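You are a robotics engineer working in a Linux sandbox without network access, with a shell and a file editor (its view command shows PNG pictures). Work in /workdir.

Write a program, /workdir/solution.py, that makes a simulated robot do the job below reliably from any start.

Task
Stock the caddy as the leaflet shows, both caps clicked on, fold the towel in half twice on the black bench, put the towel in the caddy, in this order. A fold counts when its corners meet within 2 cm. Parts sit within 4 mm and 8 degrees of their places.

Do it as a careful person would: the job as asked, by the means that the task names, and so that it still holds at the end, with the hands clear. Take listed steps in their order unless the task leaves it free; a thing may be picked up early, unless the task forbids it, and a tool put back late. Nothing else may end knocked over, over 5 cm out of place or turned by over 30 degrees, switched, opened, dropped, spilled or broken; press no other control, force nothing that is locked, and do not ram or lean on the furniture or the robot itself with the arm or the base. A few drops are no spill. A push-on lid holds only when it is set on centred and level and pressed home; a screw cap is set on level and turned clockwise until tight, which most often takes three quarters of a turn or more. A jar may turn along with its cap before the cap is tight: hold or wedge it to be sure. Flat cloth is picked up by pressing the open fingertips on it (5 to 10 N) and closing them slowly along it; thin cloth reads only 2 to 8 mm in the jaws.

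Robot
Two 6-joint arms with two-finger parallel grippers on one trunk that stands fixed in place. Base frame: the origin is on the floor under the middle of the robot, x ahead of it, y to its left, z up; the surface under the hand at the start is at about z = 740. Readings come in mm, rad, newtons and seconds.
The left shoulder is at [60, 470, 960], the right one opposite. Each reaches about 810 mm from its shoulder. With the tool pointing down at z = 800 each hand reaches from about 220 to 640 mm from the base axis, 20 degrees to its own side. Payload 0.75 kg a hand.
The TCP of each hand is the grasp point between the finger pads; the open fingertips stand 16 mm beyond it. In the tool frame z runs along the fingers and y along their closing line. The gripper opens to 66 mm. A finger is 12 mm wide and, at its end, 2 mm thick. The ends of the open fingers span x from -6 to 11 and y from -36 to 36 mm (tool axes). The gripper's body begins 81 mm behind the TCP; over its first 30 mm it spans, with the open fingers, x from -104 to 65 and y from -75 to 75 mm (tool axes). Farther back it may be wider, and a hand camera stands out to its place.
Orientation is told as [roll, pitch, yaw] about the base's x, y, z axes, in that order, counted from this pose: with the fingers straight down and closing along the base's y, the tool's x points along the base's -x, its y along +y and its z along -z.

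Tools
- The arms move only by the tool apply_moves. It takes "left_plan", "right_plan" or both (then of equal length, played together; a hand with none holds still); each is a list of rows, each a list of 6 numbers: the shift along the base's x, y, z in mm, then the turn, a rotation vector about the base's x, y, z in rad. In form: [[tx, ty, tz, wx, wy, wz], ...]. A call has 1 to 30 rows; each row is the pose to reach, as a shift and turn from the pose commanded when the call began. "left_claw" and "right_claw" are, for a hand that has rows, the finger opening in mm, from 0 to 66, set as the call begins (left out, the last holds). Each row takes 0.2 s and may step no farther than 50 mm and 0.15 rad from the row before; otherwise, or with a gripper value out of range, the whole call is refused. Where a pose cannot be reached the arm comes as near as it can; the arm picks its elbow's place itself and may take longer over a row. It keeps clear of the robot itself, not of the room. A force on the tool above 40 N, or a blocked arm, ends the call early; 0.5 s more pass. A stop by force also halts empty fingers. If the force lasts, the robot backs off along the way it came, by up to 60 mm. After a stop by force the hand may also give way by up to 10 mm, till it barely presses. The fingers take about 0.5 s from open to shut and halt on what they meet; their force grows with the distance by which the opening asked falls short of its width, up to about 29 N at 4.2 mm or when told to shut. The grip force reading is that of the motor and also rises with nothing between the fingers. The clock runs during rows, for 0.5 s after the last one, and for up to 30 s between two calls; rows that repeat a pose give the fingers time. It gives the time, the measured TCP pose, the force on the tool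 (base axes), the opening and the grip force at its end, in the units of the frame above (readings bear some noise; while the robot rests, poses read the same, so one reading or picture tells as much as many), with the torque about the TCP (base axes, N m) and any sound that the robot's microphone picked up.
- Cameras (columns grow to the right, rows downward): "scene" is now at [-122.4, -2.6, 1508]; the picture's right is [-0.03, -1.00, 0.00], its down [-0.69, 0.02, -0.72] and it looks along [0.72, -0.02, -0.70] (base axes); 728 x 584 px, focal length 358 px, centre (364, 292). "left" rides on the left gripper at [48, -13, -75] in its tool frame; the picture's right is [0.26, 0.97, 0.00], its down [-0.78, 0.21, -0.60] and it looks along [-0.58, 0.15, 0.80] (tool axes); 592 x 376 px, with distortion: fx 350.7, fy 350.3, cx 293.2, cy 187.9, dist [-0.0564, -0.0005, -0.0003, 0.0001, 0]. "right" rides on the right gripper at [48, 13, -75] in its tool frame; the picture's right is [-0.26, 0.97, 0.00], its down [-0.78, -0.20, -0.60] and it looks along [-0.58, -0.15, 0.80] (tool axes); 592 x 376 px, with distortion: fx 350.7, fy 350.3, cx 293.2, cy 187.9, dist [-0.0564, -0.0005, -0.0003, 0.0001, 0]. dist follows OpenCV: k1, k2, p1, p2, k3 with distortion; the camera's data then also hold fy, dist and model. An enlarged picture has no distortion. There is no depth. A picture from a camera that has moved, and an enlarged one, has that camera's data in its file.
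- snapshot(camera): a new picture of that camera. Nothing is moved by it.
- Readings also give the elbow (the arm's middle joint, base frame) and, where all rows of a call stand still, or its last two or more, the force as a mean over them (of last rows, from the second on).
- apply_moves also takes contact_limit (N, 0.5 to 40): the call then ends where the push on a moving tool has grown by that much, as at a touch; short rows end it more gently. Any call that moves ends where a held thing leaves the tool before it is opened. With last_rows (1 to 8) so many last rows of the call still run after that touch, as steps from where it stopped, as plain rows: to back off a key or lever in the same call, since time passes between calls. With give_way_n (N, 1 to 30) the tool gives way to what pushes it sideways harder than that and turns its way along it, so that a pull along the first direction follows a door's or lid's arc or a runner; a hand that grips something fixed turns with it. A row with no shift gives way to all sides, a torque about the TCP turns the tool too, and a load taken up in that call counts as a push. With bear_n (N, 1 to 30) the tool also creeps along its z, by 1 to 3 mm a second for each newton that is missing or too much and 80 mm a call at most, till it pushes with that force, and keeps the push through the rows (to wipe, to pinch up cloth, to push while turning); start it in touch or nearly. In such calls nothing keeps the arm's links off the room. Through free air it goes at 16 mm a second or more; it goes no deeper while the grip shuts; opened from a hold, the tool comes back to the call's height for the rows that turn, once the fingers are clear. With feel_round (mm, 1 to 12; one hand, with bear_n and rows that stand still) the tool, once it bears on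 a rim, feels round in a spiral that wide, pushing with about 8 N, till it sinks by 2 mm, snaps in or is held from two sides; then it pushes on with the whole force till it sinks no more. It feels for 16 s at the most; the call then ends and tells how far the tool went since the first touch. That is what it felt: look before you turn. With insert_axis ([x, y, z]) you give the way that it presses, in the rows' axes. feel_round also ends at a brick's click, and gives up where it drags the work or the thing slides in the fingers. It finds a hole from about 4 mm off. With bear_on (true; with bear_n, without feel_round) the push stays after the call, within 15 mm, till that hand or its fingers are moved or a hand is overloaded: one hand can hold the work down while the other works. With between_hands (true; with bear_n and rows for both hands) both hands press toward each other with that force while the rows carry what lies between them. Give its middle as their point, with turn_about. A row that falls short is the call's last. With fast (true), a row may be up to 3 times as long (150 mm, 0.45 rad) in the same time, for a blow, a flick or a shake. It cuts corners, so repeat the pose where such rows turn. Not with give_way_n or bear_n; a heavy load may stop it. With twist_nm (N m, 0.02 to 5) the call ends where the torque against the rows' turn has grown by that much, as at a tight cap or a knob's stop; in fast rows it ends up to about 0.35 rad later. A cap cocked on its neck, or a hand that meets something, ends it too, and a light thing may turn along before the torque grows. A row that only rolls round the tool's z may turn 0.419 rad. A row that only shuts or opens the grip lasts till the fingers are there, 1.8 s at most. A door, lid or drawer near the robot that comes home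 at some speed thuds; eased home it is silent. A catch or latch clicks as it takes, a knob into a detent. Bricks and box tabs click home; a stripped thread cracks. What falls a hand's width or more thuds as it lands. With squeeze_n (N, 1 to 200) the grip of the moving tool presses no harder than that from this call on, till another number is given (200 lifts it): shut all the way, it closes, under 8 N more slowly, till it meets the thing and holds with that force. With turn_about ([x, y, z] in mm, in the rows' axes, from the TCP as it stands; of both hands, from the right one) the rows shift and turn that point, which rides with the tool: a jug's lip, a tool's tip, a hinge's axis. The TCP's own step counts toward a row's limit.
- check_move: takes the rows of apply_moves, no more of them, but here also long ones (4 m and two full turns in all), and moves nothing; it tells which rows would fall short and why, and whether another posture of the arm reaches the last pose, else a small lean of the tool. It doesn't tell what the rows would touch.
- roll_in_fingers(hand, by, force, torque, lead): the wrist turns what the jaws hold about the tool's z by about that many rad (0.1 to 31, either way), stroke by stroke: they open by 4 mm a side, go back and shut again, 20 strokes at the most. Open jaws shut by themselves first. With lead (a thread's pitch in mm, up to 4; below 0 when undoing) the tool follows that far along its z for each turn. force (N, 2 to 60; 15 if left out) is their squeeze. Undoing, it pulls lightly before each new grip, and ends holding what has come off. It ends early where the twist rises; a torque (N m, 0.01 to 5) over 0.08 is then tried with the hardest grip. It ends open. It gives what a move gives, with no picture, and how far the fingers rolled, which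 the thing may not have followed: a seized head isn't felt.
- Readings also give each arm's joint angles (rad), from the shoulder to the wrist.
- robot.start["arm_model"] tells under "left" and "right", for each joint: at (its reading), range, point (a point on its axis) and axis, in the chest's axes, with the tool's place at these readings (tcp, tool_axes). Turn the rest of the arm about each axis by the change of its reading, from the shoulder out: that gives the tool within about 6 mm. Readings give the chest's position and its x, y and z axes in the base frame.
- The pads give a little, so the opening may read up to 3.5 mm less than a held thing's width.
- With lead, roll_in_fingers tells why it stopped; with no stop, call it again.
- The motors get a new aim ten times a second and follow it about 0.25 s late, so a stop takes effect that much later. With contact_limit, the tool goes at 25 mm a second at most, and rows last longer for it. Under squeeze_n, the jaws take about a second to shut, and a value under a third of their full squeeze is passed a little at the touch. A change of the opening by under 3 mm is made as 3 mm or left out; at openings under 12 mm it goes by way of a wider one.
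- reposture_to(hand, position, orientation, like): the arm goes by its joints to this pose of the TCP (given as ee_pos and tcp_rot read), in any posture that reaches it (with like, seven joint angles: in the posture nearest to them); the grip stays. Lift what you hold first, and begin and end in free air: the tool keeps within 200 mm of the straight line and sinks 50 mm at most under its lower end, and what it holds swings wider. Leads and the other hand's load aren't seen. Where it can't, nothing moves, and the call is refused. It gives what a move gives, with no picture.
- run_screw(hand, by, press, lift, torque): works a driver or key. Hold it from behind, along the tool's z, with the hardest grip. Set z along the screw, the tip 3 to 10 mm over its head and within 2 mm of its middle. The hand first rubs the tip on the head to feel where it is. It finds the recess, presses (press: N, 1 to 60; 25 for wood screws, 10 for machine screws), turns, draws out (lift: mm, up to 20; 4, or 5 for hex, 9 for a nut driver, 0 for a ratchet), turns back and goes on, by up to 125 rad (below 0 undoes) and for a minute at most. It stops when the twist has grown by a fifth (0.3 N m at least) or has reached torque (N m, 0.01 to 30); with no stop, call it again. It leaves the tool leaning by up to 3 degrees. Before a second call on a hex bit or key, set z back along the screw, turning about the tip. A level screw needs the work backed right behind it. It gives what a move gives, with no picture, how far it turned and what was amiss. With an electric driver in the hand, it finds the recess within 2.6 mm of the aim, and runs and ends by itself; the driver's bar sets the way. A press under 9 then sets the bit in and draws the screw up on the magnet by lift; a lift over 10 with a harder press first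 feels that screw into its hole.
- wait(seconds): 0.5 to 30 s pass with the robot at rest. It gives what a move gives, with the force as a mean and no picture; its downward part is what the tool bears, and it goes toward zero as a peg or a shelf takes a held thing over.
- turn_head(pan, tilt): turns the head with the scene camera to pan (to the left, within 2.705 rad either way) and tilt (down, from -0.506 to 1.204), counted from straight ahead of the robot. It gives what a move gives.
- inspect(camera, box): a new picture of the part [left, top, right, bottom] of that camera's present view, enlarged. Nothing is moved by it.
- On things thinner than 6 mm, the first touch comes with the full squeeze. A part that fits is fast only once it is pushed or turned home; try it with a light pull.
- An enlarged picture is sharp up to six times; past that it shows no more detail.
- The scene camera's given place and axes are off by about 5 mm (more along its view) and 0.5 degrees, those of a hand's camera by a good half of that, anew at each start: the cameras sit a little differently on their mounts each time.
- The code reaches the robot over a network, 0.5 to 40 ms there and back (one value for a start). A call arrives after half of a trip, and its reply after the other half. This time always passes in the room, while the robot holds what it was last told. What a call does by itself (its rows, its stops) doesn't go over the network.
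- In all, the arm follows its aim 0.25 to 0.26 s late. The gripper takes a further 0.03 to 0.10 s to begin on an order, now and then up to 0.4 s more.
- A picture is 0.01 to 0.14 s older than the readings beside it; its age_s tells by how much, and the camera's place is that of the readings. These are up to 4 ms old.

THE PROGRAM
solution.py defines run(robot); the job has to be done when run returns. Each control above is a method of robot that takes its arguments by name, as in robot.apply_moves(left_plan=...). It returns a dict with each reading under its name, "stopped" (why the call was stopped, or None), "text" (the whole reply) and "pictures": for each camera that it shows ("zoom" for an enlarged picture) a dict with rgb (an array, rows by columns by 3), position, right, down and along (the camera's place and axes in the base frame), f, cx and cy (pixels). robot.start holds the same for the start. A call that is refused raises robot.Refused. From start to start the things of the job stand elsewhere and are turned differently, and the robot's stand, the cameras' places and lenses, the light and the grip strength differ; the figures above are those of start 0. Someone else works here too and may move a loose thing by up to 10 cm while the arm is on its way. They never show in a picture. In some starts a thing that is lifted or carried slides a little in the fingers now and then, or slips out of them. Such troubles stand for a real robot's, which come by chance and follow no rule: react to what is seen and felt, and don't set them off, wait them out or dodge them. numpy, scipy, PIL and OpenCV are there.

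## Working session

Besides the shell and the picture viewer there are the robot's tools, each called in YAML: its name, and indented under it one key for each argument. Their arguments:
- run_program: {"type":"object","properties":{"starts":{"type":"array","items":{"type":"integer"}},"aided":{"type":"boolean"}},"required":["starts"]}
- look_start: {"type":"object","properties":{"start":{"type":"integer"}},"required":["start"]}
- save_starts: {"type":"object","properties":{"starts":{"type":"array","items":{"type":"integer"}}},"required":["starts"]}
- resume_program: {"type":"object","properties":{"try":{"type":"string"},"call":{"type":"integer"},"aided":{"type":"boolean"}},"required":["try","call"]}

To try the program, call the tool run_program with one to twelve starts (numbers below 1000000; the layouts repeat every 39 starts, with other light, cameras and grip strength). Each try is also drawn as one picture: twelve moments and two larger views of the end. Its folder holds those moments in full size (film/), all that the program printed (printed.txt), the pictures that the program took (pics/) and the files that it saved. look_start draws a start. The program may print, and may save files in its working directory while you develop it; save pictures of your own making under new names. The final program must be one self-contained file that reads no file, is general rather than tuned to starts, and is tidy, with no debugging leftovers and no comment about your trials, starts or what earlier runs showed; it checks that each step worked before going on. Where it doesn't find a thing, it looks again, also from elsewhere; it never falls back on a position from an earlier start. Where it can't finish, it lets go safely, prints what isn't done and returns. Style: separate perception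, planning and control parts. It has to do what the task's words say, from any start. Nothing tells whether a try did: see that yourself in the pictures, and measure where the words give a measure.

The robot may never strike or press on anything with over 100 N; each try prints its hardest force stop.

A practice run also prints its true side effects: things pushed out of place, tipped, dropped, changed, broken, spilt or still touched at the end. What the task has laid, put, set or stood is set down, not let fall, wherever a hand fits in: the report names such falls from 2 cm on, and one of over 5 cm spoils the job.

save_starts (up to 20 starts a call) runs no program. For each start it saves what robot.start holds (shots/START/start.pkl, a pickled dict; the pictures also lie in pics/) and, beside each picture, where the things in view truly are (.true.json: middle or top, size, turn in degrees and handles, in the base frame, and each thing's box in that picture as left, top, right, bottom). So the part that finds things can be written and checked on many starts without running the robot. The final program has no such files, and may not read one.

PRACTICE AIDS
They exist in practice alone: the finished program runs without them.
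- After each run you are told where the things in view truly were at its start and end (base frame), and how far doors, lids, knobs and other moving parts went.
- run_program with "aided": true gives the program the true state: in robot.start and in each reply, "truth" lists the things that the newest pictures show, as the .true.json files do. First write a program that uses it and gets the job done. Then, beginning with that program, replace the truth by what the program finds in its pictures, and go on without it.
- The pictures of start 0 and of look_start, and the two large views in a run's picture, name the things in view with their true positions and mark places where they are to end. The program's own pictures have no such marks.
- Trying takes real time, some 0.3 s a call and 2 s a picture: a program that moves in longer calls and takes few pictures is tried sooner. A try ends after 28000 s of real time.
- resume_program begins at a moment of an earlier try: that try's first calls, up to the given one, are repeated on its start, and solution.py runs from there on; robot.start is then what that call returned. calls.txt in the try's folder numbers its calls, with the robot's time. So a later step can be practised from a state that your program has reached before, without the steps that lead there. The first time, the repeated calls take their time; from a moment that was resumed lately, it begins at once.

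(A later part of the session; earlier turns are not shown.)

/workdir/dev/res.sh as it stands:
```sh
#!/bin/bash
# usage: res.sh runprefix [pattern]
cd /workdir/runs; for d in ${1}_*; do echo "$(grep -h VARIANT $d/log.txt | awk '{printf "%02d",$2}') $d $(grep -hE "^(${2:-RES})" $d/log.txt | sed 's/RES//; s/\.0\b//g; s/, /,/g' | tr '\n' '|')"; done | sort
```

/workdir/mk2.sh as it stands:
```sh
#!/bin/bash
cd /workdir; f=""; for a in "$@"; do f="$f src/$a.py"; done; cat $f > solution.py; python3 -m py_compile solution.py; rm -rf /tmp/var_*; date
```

run_program:
  starts: [23,62,101,140,179,218,257,296,335,374,413,452]
  aided: true

```text
start 23: the program ran to its end; ended at 145 s after 85 calls; force stops 0; side effects: none; picture: runs/031_start23/film.png
truly, at the start (base frame, mm): round brush middle [291.0, 258.0, 768.0], turned -108.0 degrees; red tape roll middle [744.0, 230.0, 749.0], turned -55.0 degrees; blue tape roll middle [450.0, 245.0, 749.0], turned 56.0 degrees; waste bag roll middle [440.0, 438.0, 770.0], turned -33.0 degrees; peg cap middle [629.0, 247.0, 748.0], turned -99.0 degrees; peg cap middle [562.0, 209.0, 748.0], turned -4.0 degrees; towel middle [432.0, -39.0, 743.0], its own corners [[295.0, 180.0, 743.0], [267.0, -221.0, 743.0], [563.0, -251.0, 743.0], [590.0, 150.0, 743.0]], 100% lying open; black bench top [564.0, -30.0, 740.0], turned 0.0 degrees; caddy top [410.0, -375.0, 744.0], turned -90.0 degrees; caddy middle [448.0, -375.0, 790.0], turned -90.0 degrees
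truly, at the end (base frame, mm): round brush middle [291.0, 258.0, 768.0], turned -108.0 degrees; red tape roll middle [744.0, 230.0, 749.0], turned -55.0 degrees; blue tape roll middle [403.0, 498.0, 749.0], turned 58.0 degrees; waste bag roll middle [437.0, 424.0, 770.0], turned -37.0 degrees; peg cap middle [629.0, 247.0, 748.0], turned -99.0 degrees; peg cap middle [476.0, 497.0, 748.0], turned -7.0 degrees; towel middle [462.0, -304.0, 760.0], its own corners [[577.0, -153.0, 743.0], [369.0, -434.0, 747.0], [358.0, -451.0, 747.0], [589.0, -176.0, 746.0]], 40% lying open; black bench top [564.0, -30.0, 740.0], turned 0.0 degrees; caddy top [410.0, -375.0, 744.0], turned -90.0 degrees; caddy middle [447.0, -375.0, 790.0], turned -90.0 degrees

start 62: the program ran to its end; ended at 151 s after 90 calls; force stops 0; side effects: none; picture: runs/031_start62/film.png
truly, at the start (base frame, mm): round brush middle [291.0, 258.0, 768.0], turned -108.0 degrees; red tape roll middle [744.0, 230.0, 749.0], turned -55.0 degrees; blue tape roll middle [450.0, 245.0, 749.0], turned 56.0 degrees; waste bag roll middle [440.0, 438.0, 770.0], turned -33.0 degrees; peg cap middle [629.0, 247.0, 748.0], turned -99.0 degrees; peg cap middle [562.0, 209.0, 748.0], turned -4.0 degrees; towel middle [432.0, -39.0, 743.0], its own corners [[295.0, 180.0, 743.0], [267.0, -221.0, 743.0], [563.0, -251.0, 743.0], [590.0, 150.0, 743.0]], 100% lying open; black bench top [564.0, -30.0, 740.0], turned 0.0 degrees; caddy top [410.0, -375.0, 744.0], turned -90.0 degrees; caddy middle [448.0, -375.0, 790.0], turned -90.0 degrees; leaflet middle [750.0, -371.0, 873.0], turned -83.0 degrees
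truly, at the end (base frame, mm): round brush middle [262.0, 244.0, 768.0], turned -87.0 degrees; red tape roll middle [744.0, 230.0, 749.0], turned -55.0 degrees; blue tape roll middle [405.0, 468.0, 767.0], turned -10.0 degrees; waste bag roll middle [440.0, 421.0, 770.0], turned -34.0 degrees; peg cap middle [629.0, 247.0, 748.0], turned -99.0 degrees; peg cap middle [478.0, 498.0, 748.0], turned -3.0 degrees; towel middle [406.0, -389.0, 767.0], its own corners [[323.0, -423.0, 763.0], [330.0, -418.0, 747.0], [308.0, -427.0, 747.0], [317.0, -442.0, 754.0]], 20% lying open; black bench top [564.0, -30.0, 740.0], turned 0.0 degrees; caddy top [410.0, -375.0, 744.0], turned -90.0 degrees; caddy middle [447.0, -375.0, 790.0], turned -90.0 degrees

start 101: the program ran to its end; ended at 140 s after 84 calls; force stops 0; side effects: none; picture: runs/031_start101/film.png
truly, at the start (base frame, mm): round brush middle [291.0, 258.0, 768.0], turned -108.0 degrees; red tape roll middle [744.0, 230.0, 749.0], turned -55.0 degrees; blue tape roll middle [450.0, 245.0, 749.0], turned 56.0 degrees; waste bag roll middle [440.0, 438.0, 770.0], turned -33.0 degrees; peg cap middle [629.0, 247.0, 748.0], turned -99.0 degrees; peg cap middle [562.0, 209.0, 748.0], turned -4.0 degrees; towel middle [432.0, -39.0, 743.0], its own corners [[295.0, 180.0, 743.0], [267.0, -221.0, 743.0], [563.0, -251.0, 743.0], [590.0, 150.0, 743.0]], 100% lying open; black bench top [564.0, -30.0, 740.0], turned 0.0 degrees; caddy top [410.0, -375.0, 744.0], turned -90.0 degrees
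truly, at the end (base frame, mm): round brush middle [286.0, 253.0, 768.0], turned -104.0 degrees; red tape roll middle [744.0, 230.0, 749.0], turned -55.0 degrees; blue tape roll middle [403.0, 493.0, 749.0], turned 57.0 degrees; waste bag roll middle [436.0, 423.0, 770.0], turned -35.0 degrees; peg cap middle [629.0, 247.0, 748.0], turned -99.0 degrees; peg cap middle [476.0, 495.0, 748.0], turned -10.0 degrees; towel middle [374.0, -351.0, 764.0], its own corners [[383.0, -437.0, 782.0], [384.0, -465.0, 752.0], [377.0, -477.0, 766.0], [375.0, -446.0, 778.0]], 26% lying open; black bench top [564.0, -30.0, 740.0], turned 0.0 degrees; caddy top [410.0, -375.0, 744.0], turned -90.0 degrees; caddy middle [448.0, -375.0, 790.0], turned -90.0 degrees

start 140: the program ran to its end; ended at 140 s after 85 calls; force stops 0; side effects: none; picture: runs/031_start140/film.png
truly, at the start (base frame, mm): round brush middle [291.0, 258.0, 768.0], turned -108.0 degrees; red tape roll middle [744.0, 230.0, 749.0], turned -55.0 degrees; blue tape roll middle [450.0, 245.0, 749.0], turned 56.0 degrees; waste bag roll middle [440.0, 438.0, 770.0], turned -33.0 degrees; peg cap middle [629.0, 247.0, 748.0], turned -99.0 degrees; peg cap middle [562.0, 209.0, 748.0], turned -4.0 degrees; towel middle [432.0, -39.0, 743.0], its own corners [[295.0, 180.0, 743.0], [267.0, -221.0, 743.0], [563.0, -251.0, 743.0], [590.0, 150.0, 743.0]], 100% lying open; black bench top [564.0, -30.0, 740.0], turned 0.0 degrees; caddy top [410.0, -375.0, 744.0], turned -90.0 degrees; caddy middle [448.0, -375.0, 790.0], turned -90.0 degrees
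truly, at the end (base frame, mm): round brush middle [291.0, 258.0, 768.0], turned -108.0 degrees; red tape roll middle [744.0, 230.0, 749.0], turned -55.0 degrees; blue tape roll middle [403.0, 495.0, 749.0], turned 58.0 degrees; waste bag roll middle [437.0, 421.0, 770.0], turned -37.0 degrees; peg cap middle [629.0, 247.0, 748.0], turned -99.0 degrees; peg cap middle [477.0, 497.0, 748.0], turned -4.0 degrees; towel middle [402.0, -385.0, 768.0], its own corners [[310.0, -395.0, 756.0], [360.0, -390.0, 747.0], [339.0, -396.0, 747.0], [304.0, -409.0, 747.0]], 21% lying open; black bench top [564.0, -30.0, 740.0], turned 0.0 degrees; caddy top [410.0, -375.0, 744.0], turned -90.0 degrees; caddy middle [447.0, -375.0, 790.0], turned -90.0 degrees

start 179: the program ran to its end; ended at 151 s after 86 calls; force stops 0; side effects: none; picture: runs/031_start179/film.png
truly, at the start (base frame, mm): round brush middle [291.0, 258.0, 768.0], turned -108.0 degrees; red tape roll middle [744.0, 230.0, 749.0], turned -55.0 degrees; blue tape roll middle [450.0, 245.0, 749.0], turned 56.0 degrees; waste bag roll middle [440.0, 438.0, 770.0], turned -33.0 degrees; peg cap middle [629.0, 247.0, 748.0], turned -99.0 degrees; peg cap middle [562.0, 209.0, 748.0], turned -4.0 degrees; towel middle [432.0, -39.0, 743.0], its own corners [[295.0, 180.0, 743.0], [267.0, -221.0, 743.0], [563.0, -251.0, 743.0], [590.0, 150.0, 743.0]], 100% lying open; black bench top [564.0, -30.0, 740.0], turned 0.0 degrees; caddy top [410.0, -375.0, 744.0], turned -90.0 degrees; caddy middle [448.0, -375.0, 790.0], turned -90.0 degrees
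truly, at the end (base frame, mm): round brush middle [291.0, 258.0, 768.0], turned -108.0 degrees; red tape roll middle [744.0, 230.0, 749.0], turned -55.0 degrees; blue tape roll middle [399.0, 498.0, 749.0], turned 56.0 degrees; waste bag roll middle [439.0, 423.0, 770.0], turned -38.0 degrees; peg cap middle [629.0, 247.0, 748.0], turned -99.0 degrees; peg cap middle [473.0, 499.0, 748.0], turned -5.0 degrees; towel middle [413.0, -363.0, 758.0], its own corners [[336.0, -423.0, 770.0], [314.0, -431.0, 747.0], [297.0, -437.0, 747.0], [328.0, -426.0, 767.0]], 28% lying open; black bench top [564.0, -30.0, 740.0], turned 0.0 degrees; caddy top [410.0, -375.0, 744.0], turned -90.0 degrees; caddy middle [448.0, -375.0, 790.0], turned -90.0 degrees

start 218: the program ran to its end; ended at 146 s after 86 calls; force stops 0; side effects: none; picture: runs/031_start218/film.png
truly, at the start (base frame, mm): round brush middle [291.0, 258.0, 768.0], turned -108.0 degrees; red tape roll middle [744.0, 230.0, 749.0], turned -55.0 degrees; blue tape roll middle [450.0, 245.0, 749.0], turned 56.0 degrees; waste bag roll middle [440.0, 438.0, 770.0], turned -33.0 degrees; peg cap middle [629.0, 247.0, 748.0], turned -99.0 degrees; peg cap middle [562.0, 209.0, 748.0], turned -4.0 degrees; towel middle [432.0, -39.0, 743.0], its own corners [[295.0, 180.0, 743.0], [267.0, -221.0, 743.0], [563.0, -251.0, 743.0], [590.0, 150.0, 743.0]], 100% lying open; black bench top [564.0, -30.0, 740.0], turned 0.0 degrees; caddy top [410.0, -375.0, 744.0], turned -90.0 degrees; caddy middle [448.0, -375.0, 790.0], turned -90.0 degrees
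truly, at the end (base frame, mm): round brush middle [289.0, 255.0, 768.0], turned -105.0 degrees; red tape roll middle [744.0, 230.0, 749.0], turned -55.0 degrees; blue tape roll middle [404.0, 497.0, 749.0], turned 57.0 degrees; waste bag roll middle [437.0, 423.0, 770.0], turned -36.0 degrees; peg cap middle [629.0, 247.0, 748.0], turned -99.0 degrees; peg cap middle [475.0, 496.0, 748.0], turned -5.0 degrees; towel middle [362.0, -335.0, 769.0], its own corners [[369.0, -431.0, 782.0], [357.0, -445.0, 747.0], [358.0, -457.0, 775.0], [369.0, -441.0, 779.0]], 24% lying open; black bench top [564.0, -30.0, 740.0], turned 0.0 degrees; caddy top [410.0, -375.0, 744.0], turned -90.0 degrees; caddy middle [447.0, -375.0, 790.0], turned -90.0 degrees

start 257: the program ran to its end; ended at 151 s after 87 calls; force stops 0; side effects: none; picture: runs/031_start257/film.png
truly, at the start (base frame, mm): round brush middle [291.0, 258.0, 768.0], turned -108.0 degrees; red tape roll middle [744.0, 230.0, 749.0], turned -55.0 degrees; blue tape roll middle [450.0, 245.0, 749.0], turned 56.0 degrees; waste bag roll middle [440.0, 438.0, 770.0], turned -33.0 degrees; peg cap middle [629.0, 247.0, 748.0], turned -99.0 degrees; peg cap middle [562.0, 209.0, 748.0], turned -4.0 degrees; towel middle [432.0, -39.0, 743.0], its own corners [[295.0, 180.0, 743.0], [267.0, -221.0, 743.0], [563.0, -251.0, 743.0], [590.0, 150.0, 743.0]], 100% lying open; black bench top [564.0, -30.0, 740.0], turned 0.0 degrees; caddy top [410.0, -375.0, 744.0], turned -90.0 degrees; caddy middle [448.0, -375.0, 790.0], turned -90.0 degrees
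truly, at the end (base frame, mm): round brush middle [291.0, 257.0, 768.0], turned -107.0 degrees; red tape roll middle [744.0, 230.0, 749.0], turned -55.0 degrees; blue tape roll middle [456.0, 224.0, 749.0], turned 60.0 degrees; waste bag roll middle [439.0, 421.0, 770.0], turned -32.0 degrees; peg cap middle [629.0, 247.0, 748.0], turned -99.0 degrees; peg cap middle [481.0, 497.0, 748.0], turned -3.0 degrees; towel middle [398.0, -338.0, 765.0], its own corners [[405.0, -464.0, 749.0], [412.0, -264.0, 743.0], [366.0, -457.0, 747.0], [367.0, -473.0, 748.0]], 30% lying open; black bench top [564.0, -30.0, 740.0], turned 0.0 degrees; caddy top [410.0, -375.0, 744.0], turned -90.0 degrees; caddy middle [447.0, -375.0, 790.0], turned -90.0 degrees

start 296: the program ran to its end; ended at 145 s after 83 calls; force stops 0; side effects: none; picture: runs/031_start296/film.png
truly, at the start (base frame, mm): round brush middle [291.0, 258.0, 768.0], turned -108.0 degrees; red tape roll middle [744.0, 230.0, 749.0], turned -55.0 degrees; blue tape roll middle [450.0, 245.0, 749.0], turned 56.0 degrees; waste bag roll middle [440.0, 438.0, 770.0], turned -33.0 degrees; peg cap middle [629.0, 247.0, 748.0], turned -99.0 degrees; peg cap middle [562.0, 209.0, 748.0], turned -4.0 degrees; towel middle [432.0, -39.0, 743.0], its own corners [[295.0, 180.0, 743.0], [267.0, -221.0, 743.0], [563.0, -251.0, 743.0], [590.0, 150.0, 743.0]], 100% lying open; black bench top [564.0, -30.0, 740.0], turned 0.0 degrees; caddy top [410.0, -375.0, 744.0], turned -90.0 degrees; caddy middle [448.0, -375.0, 790.0], turned -90.0 degrees
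truly, at the end (base frame, mm): round brush middle [291.0, 258.0, 768.0], turned -108.0 degrees; red tape roll middle [744.0, 230.0, 749.0], turned -55.0 degrees; blue tape roll middle [403.0, 497.0, 749.0], turned 58.0 degrees; waste bag roll middle [437.0, 423.0, 770.0], turned -37.0 degrees; peg cap middle [629.0, 247.0, 748.0], turned -99.0 degrees; peg cap middle [478.0, 494.0, 748.0], turned -5.0 degrees; towel middle [417.0, -370.0, 757.0], its own corners [[354.0, -428.0, 765.0], [300.0, -431.0, 747.0], [319.0, -449.0, 748.0], [341.0, -435.0, 760.0]], 29% lying open; black bench top [564.0, -30.0, 740.0], turned 0.0 degrees; caddy top [410.0, -375.0, 744.0], turned -90.0 degrees; caddy middle [448.0, -375.0, 790.0], turned -90.0 degrees

start 335: the program ran to its end; ended at 151 s after 87 calls; force stops 0; side effects: none; picture: runs/031_start335/film.png
truly, at the start (base frame, mm): round brush middle [291.0, 258.0, 768.0], turned -108.0 degrees; red tape roll middle [744.0, 230.0, 749.0], turned -55.0 degrees; blue tape roll middle [450.0, 245.0, 749.0], turned 56.0 degrees; waste bag roll middle [440.0, 438.0, 770.0], turned -33.0 degrees; peg cap middle [629.0, 247.0, 748.0], turned -99.0 degrees; peg cap middle [562.0, 209.0, 748.0], turned -4.0 degrees; towel middle [432.0, -39.0, 743.0], its own corners [[295.0, 180.0, 743.0], [267.0, -221.0, 743.0], [563.0, -251.0, 743.0], [590.0, 150.0, 743.0]], 100% lying open; black bench top [564.0, -30.0, 740.0], turned 0.0 degrees; caddy top [410.0, -375.0, 744.0], turned -90.0 degrees; caddy middle [448.0, -375.0, 790.0], turned -90.0 degrees
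truly, at the end (base frame, mm): round brush middle [291.0, 258.0, 768.0], turned -108.0 degrees; red tape roll middle [744.0, 230.0, 749.0], turned -55.0 degrees; blue tape roll middle [405.0, 494.0, 749.0], turned 53.0 degrees; waste bag roll middle [437.0, 424.0, 770.0], turned -36.0 degrees; peg cap middle [629.0, 247.0, 748.0], turned -99.0 degrees; peg cap middle [475.0, 496.0, 748.0], turned -5.0 degrees; towel middle [393.0, -403.0, 771.0], its own corners [[321.0, -409.0, 779.0], [363.0, -408.0, 747.0], [315.0, -410.0, 747.0], [310.0, -426.0, 766.0]], 22% lying open; black bench top [564.0, -30.0, 740.0], turned 0.0 degrees; caddy top [410.0, -375.0, 744.0], turned -90.0 degrees; caddy middle [448.0, -375.0, 790.0], turned -90.0 degrees

start 374: the program ran to its end; ended at 157 s after 88 calls; force stops 0; side effects: none; picture: runs/031_start374/film.png
truly, at the start (base frame, mm): round brush middle [291.0, 258.0, 768.0], turned -108.0 degrees; red tape roll middle [744.0, 230.0, 749.0], turned -55.0 degrees; blue tape roll middle [450.0, 245.0, 749.0], turned 56.0 degrees; waste bag roll middle [440.0, 438.0, 770.0], turned -33.0 degrees; peg cap middle [629.0, 247.0, 748.0], turned -99.0 degrees; peg cap middle [562.0, 209.0, 748.0], turned -4.0 degrees; towel middle [432.0, -39.0, 743.0], its own corners [[295.0, 180.0, 743.0], [267.0, -221.0, 743.0], [563.0, -251.0, 743.0], [590.0, 150.0, 743.0]], 100% lying open; black bench top [564.0, -30.0, 740.0], turned 0.0 degrees; caddy top [410.0, -375.0, 744.0], turned -90.0 degrees; caddy middle [448.0, -375.0, 790.0], turned -90.0 degrees
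truly, at the end (base frame, mm): round brush middle [291.0, 258.0, 768.0], turned -108.0 degrees; red tape roll middle [744.0, 230.0, 749.0], turned -55.0 degrees; blue tape roll middle [458.0, 192.0, 749.0], turned 57.0 degrees; waste bag roll middle [436.0, 423.0, 770.0], turned -36.0 degrees; peg cap middle [629.0, 247.0, 748.0], turned -99.0 degrees; peg cap middle [473.0, 498.0, 748.0], turned -3.0 degrees; towel middle [404.0, -381.0, 763.0], its own corners [[319.0, -419.0, 776.0], [357.0, -400.0, 747.0], [305.0, -427.0, 747.0], [319.0, -438.0, 769.0]], 24% lying open; black bench top [564.0, -30.0, 740.0], turned 0.0 degrees; caddy top [410.0, -375.0, 744.0], turned -90.0 degrees; caddy middle [447.0, -375.0, 790.0], turned -90.0 degrees

start 413: the program ran to its end; ended at 141 s after 82 calls; force stops 0; side effects: none; picture: runs/031_start413/film.png
truly, at the start (base frame, mm): round brush middle [291.0, 258.0, 768.0], turned -108.0 degrees; red tape roll middle [744.0, 230.0, 749.0], turned -55.0 degrees; blue tape roll middle [450.0, 245.0, 749.0], turned 56.0 degrees; waste bag roll middle [440.0, 438.0, 770.0], turned -33.0 degrees; peg cap middle [629.0, 247.0, 748.0], turned -99.0 degrees; peg cap middle [562.0, 209.0, 748.0], turned -4.0 degrees; towel middle [432.0, -39.0, 743.0], its own corners [[295.0, 180.0, 743.0], [267.0, -221.0, 743.0], [563.0, -251.0, 743.0], [590.0, 150.0, 743.0]], 100% lying open; black bench top [564.0, -30.0, 740.0], turned 0.0 degrees; caddy top [410.0, -375.0, 744.0], turned -90.0 degrees; caddy middle [448.0, -375.0, 790.0], turned -90.0 degrees
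truly, at the end (base frame, mm): round brush middle [278.0, 249.0, 768.0], turned -102.0 degrees; red tape roll middle [744.0, 230.0, 749.0], turned -55.0 degrees; blue tape roll middle [403.0, 495.0, 749.0], turned 56.0 degrees; waste bag roll middle [436.0, 423.0, 770.0], turned -36.0 degrees; peg cap middle [629.0, 247.0, 748.0], turned -99.0 degrees; peg cap middle [476.0, 494.0, 748.0], turned -10.0 degrees; towel middle [407.0, -385.0, 764.0], its own corners [[331.0, -432.0, 765.0], [364.0, -381.0, 746.0], [315.0, -389.0, 747.0], [313.0, -444.0, 747.0]], 23% lying open; black bench top [564.0, -30.0, 740.0], turned 0.0 degrees; caddy top [410.0, -375.0, 744.0], turned -90.0 degrees; caddy middle [448.0, -375.0, 790.0], turned -90.0 degrees

start 452: the program ran to its end; ended at 137 s after 79 calls; force stops 0; side effects: none; picture: runs/031_start452/film.png
truly, at the start (base frame, mm): round brush middle [291.0, 258.0, 768.0], turned -108.0 degrees; red tape roll middle [744.0, 230.0, 749.0], turned -55.0 degrees; blue tape roll middle [450.0, 245.0, 749.0], turned 56.0 degrees; waste bag roll middle [440.0, 438.0, 770.0], turned -33.0 degrees; peg cap middle [629.0, 247.0, 748.0], turned -99.0 degrees; peg cap middle [562.0, 209.0, 748.0], turned -4.0 degrees; towel middle [432.0, -39.0, 743.0], its own corners [[295.0, 180.0, 743.0], [267.0, -221.0, 743.0], [563.0, -251.0, 743.0], [590.0, 150.0, 743.0]], 100% lying open; black bench top [564.0, -30.0, 740.0], turned 0.0 degrees; caddy top [410.0, -375.0, 744.0], turned -90.0 degrees; caddy middle [448.0, -375.0, 790.0], turned -90.0 degrees
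truly, at the end (base frame, mm): round brush middle [289.0, 255.0, 768.0], turned -106.0 degrees; red tape roll middle [744.0, 230.0, 749.0], turned -55.0 degrees; blue tape roll middle [403.0, 495.0, 749.0], turned 58.0 degrees; waste bag roll middle [436.0, 423.0, 770.0], turned -37.0 degrees; peg cap middle [629.0, 247.0, 748.0], turned -99.0 degrees; peg cap middle [476.0, 496.0, 748.0], turned -6.0 degrees; towel middle [392.0, -347.0, 765.0], its own corners [[403.0, -439.0, 785.0], [391.0, -394.0, 747.0], [369.0, -478.0, 773.0], [389.0, -449.0, 764.0]], 26% lying open; black bench top [564.0, -30.0, 740.0], turned 0.0 degrees; caddy top [410.0, -375.0, 744.0], turned -90.0 degrees; caddy middle [447.0, -375.0, 790.0], turned -90.0 degrees
```

```bash
cd /workdir; dev/res.sh 031 | cut -c1-500
```

```text
00 031_start23  45 0 short 35 14| op 3.8 3.8| F1 [6,-12] [10,-10]| op 6.6| mv 22.1| land [-0.01,0.48,-0.39]| F2 48 [[-8,35,18],[10,-10,5],[-2,22,13]]| op 11.2| T 370 [[208,281,-4],[-11,-17,0],[220,258,-1]]|
01 031_start296  45 12 short 45 35| op 3.7 5| F1 [8,-14] [6,-10]| op 6| mv 17.94| land [-0.17,0.22,-1.15]| F2 40 [[-14,23,22],[7,-11,5],[-4,12,12]]| op 11.6| T 54 [[54,3,18],[19,-18,1],[41,-4,13]]|
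02 031_start179  60 6 short 35 50| op 4.1 3.8| F1 [8,-12] [6,-9]| op 6.7| mv 16.08| land [-2.54,0.46,-1.67]| F2 32 [[-10,19,20],[6,-9,5],[-4,11,13]]| op 9.9| T 41 [[22,8,23],[-17,-6,0],[14,5,20]]|
03 031_start413  72 0 crease 100 14| op 4.2 4.2| F1 [11,-11] [4,-10]| op 6.1| mv 12.78| land [-0.41,0.44,-2.27]| F2 36 [[-10,23,18],[4,-10,5],[-1,9,12]]| op 10.2| T 81 [[-33,-51,19],[-49,-8,1],[-51,-63,1]]|
04 031_start62  45 0 crease 75 14| op 4.2 4.2| F1 [7,-12] [7,-11]| op 6.5| mv 19.28| land [-1.73,0.36,-1.19]| F2 38 [[-14,22,18],[7,-10,5],[-3,5,13]]| op 11.3| T 27 [[-7,-5,16],[-22,-9,0],[-13,-24,7]]|
05 031_start335  45 12 crease 55 14| op 4 4| F1 [11,-12] [12,-10]| op 6.2| mv 18.66| land [-0.89,-0.5,-1.68]| F2 43 [[-16,24,24],[12,-9,4],[-5,9,13]]| op 12| T 56 [[-42,-1,32],[-48,-2,0],[-53,-18,19]]|
06 031_start374  60 6 crease 90 26| op 4 4| F1 [9,-15] [3,-14]| op 6.5| mv 13.48| land [-1.57,0.8,-1.59]| F2 32 [[-9,15,19],[4,-14,3],[0,5,13]]| op 9.6| T 59 [[-38,-19,29],[-52,-27,0],[-38,-38,22]]|
07 031_start140  72 0 crease 90 20 15| op 4.2 4| F1 [9,-11] [9,-8]| op 6.3| mv 11.08| land [-0.47,1.6,-1.46]| F2 36 [[-14,20,18],[9,-8,5],[-8,5,12]]| op 9.9| T 59 [[-50,-5,9],[-21,-6,0],[-56,-19,0]]|
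08 031_start452  45 0 long 100 14| op 5.7 4.3| F1 [8,-12] [11,-10]| op 6.8| mv 16.14| land [0.46,1.98,-1.49]| F2 68 [[-12,53,17],[10,-11,5],[-1,36,12]]| op 8.9| T 87 [[12,-45,38],[-22,-84,26],[-2,-55,17]]|
09 031_start101  45 12 long 70 14| op 3.8 5.1| F1 [10,-14] [5,-12]| op 6.7| mv 16.6| land [-1,0.09,-1.99]| F2 45 [[-22,23,17],[6,-12,4],[-7,12,12]]| op 11.8| T 40 [[-1,28,30],[-7,-12,14],[-9,19,26]]|
10 031_start257  60 6 long 90 30| op 3.9 4| F1 [11,-14] [8,-12]| op 6.5| mv 13.06| land [-0.5,-0.37,-1.15]| F2 26 [[-2,13,19],[9,-11,4],[3,3,13]]| op 9.7| T 214 [[-7,-200,6],[-46,-193,4],[-45,-209,5]]|
11 031_start218  72 0 long 50 25| op 4 8| F1 [8,-10] [4,-9]| op 6| mv 10.85| land [0.32,1.89,-2.43]| F2 30 [[-8,18,18],[5,-9,5],[0,7,12]]| op 13.2| T 28 [[12,14,35],[1,-12,28],[12,4,32]]|
```

```bash
cd /workdir && ls && wc -l *.py && cat mk3.sh
```

```text
__pycache__
dev
mk.sh
mk2.sh
mk3.sh
pics
runs
shots
solution.py
src
start0
tmp
1874 solution.py
#!/bin/bash
cd /workdir; ./mk2.sh a_geom b_view c_fit d_hand e_things f_eyes dev k_kin m_plan p_ctl q_parts "$@"; python3 -m pyflakes solution.py 2>/dev/null | head
```

```bash
cd /workdir && cat src/r_cloth.py 2>/dev/null || cat r_cloth.py
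```

```text
TOWEL_LENGTH, TOWEL_WIDTH = 402.0, 297.0


class Pinch:
    """A way to take up cloth: the opening, the push, the fingers' tilt toward the cloth, how far in from
    the edge the inner finger stands, how far the hand goes inward as it shuts, and the least it then holds."""

    def __init__(self, opening, force, tilt, reach, sweep, least):
        self.opening, self.force, self.tilt = opening, force, tilt
        self.reach, self.sweep, self.least = reach, sweep, least


RIDGE_PINCH = Pinch(54, 9, 0.0, 0, 0, 1.5)
END_PINCH = Pinch(60, 12, 0.105, 46, 0, 5.5)
STACK_PINCH = Pinch(66, 12, 0.26, 54, 22, 9.0)
P = dict(inset=45, twist=0, back=20, arc=60, edge="short", at=55, release=14, tilt=0, drag=140)  # dev


class Folder:
    """Folds the towel and lays it in the tray."""

    def __init__(self, rig, eyes, hands, stocker):
        self.rig, self.eyes, self.hands, self.stocker = rig, eyes, hands, stocker

    def see(self, layers, base=BENCH):
        """The towel, as the scene camera sees it from close."""
        outline = Towel(self.stocker.bench_view(), layers, base).outline
        self.view = self.eyes.scene(outline.min(0) - [45, 45, 30], outline.max(0) + [45, 45, 30])
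        towel = Towel(self.view, layers, base)
        dev_towel(towel)  # dev
        return towel

    def guide(self, paths, speed, **options):
        """Lead the fingertips through waypoints."""
        self.rig.travel({arm: [(tips - fingertip(axes), axes) for tips, axes in path] for arm, path in paths.items()},
                        speed, **options)

    def hover(self, spots, opening):
        """Bring the open fingertips to rest just over spots on the towel."""
        targets = {arm: (tips + 13 * UP - fingertip(axes), axes) for arm, (tips, axes) in spots.items()}
        self.rig.travel({arm: [(position + 60 * UP, axes), (position, axes)] for arm, (position, axes) in targets.items()},
                        **{f"{arm.side}_claw": float(opening) for arm in spots})
        self.rig.settle(targets, 2.0, 2)

    def edge_by_hand(self, arm, edge, outward, layers):
        """A point of the towel's edge that the arm expects here, as its camera finds it."""
        found = Towel(self.eyes.hand(arm), layers).edge(edge, outward, span=24)
        dev_log("edge", arm.side, found, "d", (found - edge) @ outward)  # dev
        return found

    def pinch(self, spots, way, inward=np.zeros(3)):
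        """Press the fingertips on the spots below them and shut them slowly."""
        rig, arms = self.rig, list(spots)
        pressing = {"bear_n": way.force, "insert_axis": DOWN}
        rig.settle({arm: (tips + 10 * UP - fingertip(axes), axes) for arm, (tips, axes) in spots.items()}, 1.5, 3)
        self.guide({arm: [spot] for arm, spot in spots.items()}, 60)
        rig.stay(arms, 5, **pressing)
        dev_log("pressed", *[arm.pose()[0] + fingertip(axes) - tips for arm, (tips, axes) in spots.items()])  # dev
        rig.send({arm: [(arm.aim[0] + inward * way.sweep * row / 8, arm.aim[1]) for row in range(1, 9)] for arm in arms},
                 squeeze_n=6, **pressing, **{f"{arm.side}_claw": 0.0 for arm in arms})
        rig.claw(arms, 0, 2, squeeze_n=200, **pressing)
        grips = {arm: arm.pose()[0] + fingertip(axes) for arm, (_, axes) in spots.items()}
        self.guide({arm: [(grips[arm] + 25 * UP + 8 * inward, axes)] for arm, (_, axes) in spots.items()}, 60)
        dev_log("RES op", *[arm.opening for arm in arms])  # dev
        if min(arm.opening for arm in arms) < way.least:
            self.guide({arm: [(grips[arm] + 8 * UP, axes)] for arm, (_, axes) in spots.items()}, 60)
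            raise Failure("the fingers did not catch the towel")
        for arm in arms:
            rig.anchor(arm)

    def take_edge(self, arm, edge, outward, layers, way):
        """Pinch up all layers at a point of the edge, one finger on the bench; gives that point as the arm reads it."""
        yaw = heading(outward) + np.pi / 2
        yaw += np.pi * (np.cos(yaw - arm.chain.outward(edge)) < 0)
        tilt = turn(way.tilt * np.cross(UP, outward))

        def spot(edge):
            tips = at_height(edge - outward * (way.reach - way.opening / 2 * np.cos(way.tilt)),
                             BENCH + max(way.opening / 2 * np.sin(way.tilt), 4.5 * layers))
            return tips, arm.chain.leaning(tips, yaw, tilt)

        self.hover({arm: spot(edge)}, way.opening)
        edge = self.edge_by_hand(arm, edge, outward, layers)
        self.pinch({arm: spot(edge)}, way, -outward)
        return edge

    def release(self, arms, opening, outward, sweep, rise=0.0):
        """Open the fingers and stroke the pinched cloth flat with the inner one as they leave."""
        self.rig.claw(arms, opening, 2)
        steps = [rise * UP] * (rise > 0) + [sweep * outward + rise * UP, sweep * outward + 60 * UP]
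        self.rig.travel({arm: [(arm.pose()[0] + step, arm.pose()[1]) for step in steps] for arm in arms}, 110)
        self.hands.park(*arms)

    def fold_lengthwise(self, towel):
        """Lift the towel by its middle line with both hands, and lay it down doubled."""
        arms = list(self.rig.arms.values())
        front = min(towel.corner(-1, 1)[0], towel.corner(-1, -1)[0], self.stocker.caddy(-TRAY_HALF[0] * along(0))[0] - 8)
        crest = vec(max(370.0, front + 20), 125, BENCH + 12)
        edges, spots, paths = {}, {}, {}
        for arm in arms:
            side = SIDES[arm.side]
            edges[arm] = arm.offset(towel.edge((towel.corner(1, side) + towel.corner(-1, side)) / 2, side * towel.left))
            tips = at_height(edges[arm] - 16 * side * towel.left, towel.top + 1)
            spots[arm] = tips, arm.chain.leaning(tips, heading(-side * towel.left))
        self.hover(spots, RIDGE_PINCH.opening)
        for arm, (tips, axes) in spots.items():
            found = self.edge_by_hand(arm, edges[arm], SIDES[arm.side] * towel.left, 1)
            spots[arm] = tips + (found - edges[arm]) * [1, 1, 0], axes
        self.pinch(spots, RIDGE_PINCH)
        for arm, (tips, axes) in spots.items():
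            side = SIDES[arm.side]
            end = at_height(arm.offset(crest + [0, side * (TOWEL_LENGTH / 2 - 17), 0]), crest[2])
            paths[arm] = [(at_height(tips, 900), arm.chain.leaning(at_height(tips, 900), heading(-side * towel.left)))]
            for share in np.linspace(0, 1, 12):
                tips = end + [155 * (1 - share), 0, 145 * (1 - share) ** 1.25]
                paths[arm].append((tips, arm.chain.leaning(tips, -side * np.pi / 2, turn([0, -0.44 - 0.26 * share, 0]))))
        self.guide({arm: path[:2] for arm, path in paths.items()}, 120)
        self.guide({arm: path[2:] for arm, path in paths.items()}, 80)
        self.release(arms, 24, -along(0), 22)

    def fold_across(self, strip):
        """Carry the strip's left end over onto its right end."""
        arm, way = self.rig.left, END_PINCH
        left = unit(strip.corner(1, 1) - strip.corner(1, -1))
        ahead = np.cross(left, UP)
        moving, lying = (strip.edge(strip.corner(1, side) - P["inset"] * ahead, side * left) for side in (1, -1))
        yaw = heading(ahead) + np.radians(P["twist"])
        tips = at_height(arm.offset(lying) + 20 * left, strip.top)
        landing = arm.chain.leaning(at_height(tips + 45 * left, BENCH + 30), yaw)
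        self.hover({arm: (tips, arm.chain.leaning(tips, heading(ahead)))}, way.opening)
        goal = self.edge_by_hand(arm, arm.offset(lying), -left, 2)
        self.guide({arm: [(tips + 70 * UP, arm.chain.leaning(tips + 70 * UP, heading(ahead)))]}, 200)
        self.take_edge(arm, arm.offset(moving), left, 2, way)
        now = self.see(2)
        moved = now.edge(lying, -left) - lying
        dev_log("RES mv", moved @ left)  # dev
        position, axes = arm.pose()
        start, end = position + fingertip(axes), at_height(goal + moved + (way.reach + P["back"]) * left, BENCH + 30)
        swing = turn_of(landing @ axes.T)
        self.guide({arm: [(at_height(start + share * (end - start),
                                     np.interp(share, [0, 0.15, 0.5, 0.88, 1], [start[2], 750 + P["arc"], 750 + P["arc"], end[2] + 4, end[2]])),
                           turn(share * swing) @ axes) for share in np.linspace(0.05, 1, 20)]}, 100)
        dev_log("RES land", arm.pose()[0] + fingertip(landing) - end)  # dev
        self.release([arm], 44, -left, 30)

    def stow(self, stack):
        """Take the folded towel by one edge, hang it over the tray and lay it down."""
        arm, way, tray = self.stocker.arm, STACK_PINCH, self.stocker.caddy_by_arm()
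        left, ahead = stack.left, stack.ahead
        outward, start, run, depth = {"short": (-left, stack.corner(1, -1), -ahead, 200),
                                      "long": (ahead, stack.corner(1, -1), left, 150),
                                      "crease": (-ahead, stack.corner(-1, -1), left, 150)}[P["edge"]]
        edge = stack.edge(start + P["at"] * run, outward)
        self.take_edge(arm, arm.offset(edge), outward, 4, way)
        position, axes = arm.pose()
        tips = position + fingertip(axes)
        swing = turn(wrap(heading(-tray.axes[:, 0]) - heading(-left)) * UP)
        grip = stack.middle + run * ((edge - stack.middle) @ run) + outward * (depth / 2 - way.reach + P.get("more", 0))
        end = at_height(tray.origin + swing @ (grip - stack.middle), BENCH + TRAY_FLOOR + P["release"])
        drawn = swing @ outward
        yaw = heading(drawn) + np.pi / 2
        yaw += np.pi * (np.cos(yaw - heading(swing @ -axes[:, 0])) < 0)
        laying = turn(np.radians(P["tilt"]) * np.cross(UP, drawn)) @ tool_axes(yaw)
        hang = depth - way.reach + 20
        path = [(end - drawn * (hang - 25) * (1 - share) + (hang - P["release"] + 14) * (1 - share) ** 1.25 * UP, laying)
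                for share in np.linspace(0, 1, 12)]
        lifted = [tips - outward * 0.25 * hang + 0.55 * hang * UP, tips - outward * 0.3 * hang + (hang + 30) * UP]
        self.guide({arm: [(at, arm.chain.leaning(at, heading(-axes[:, 0]))) for at in lifted] + [(at_height(path[0][0], BENCH + hang + 70), laying)]}, 110)
        dev_hang(self.rig, arm, tray.origin)  # dev
        self.guide({arm: path}, 80)
        self.release([arm], 48, drawn, 40, max(0, 30 - P["release"]))
```

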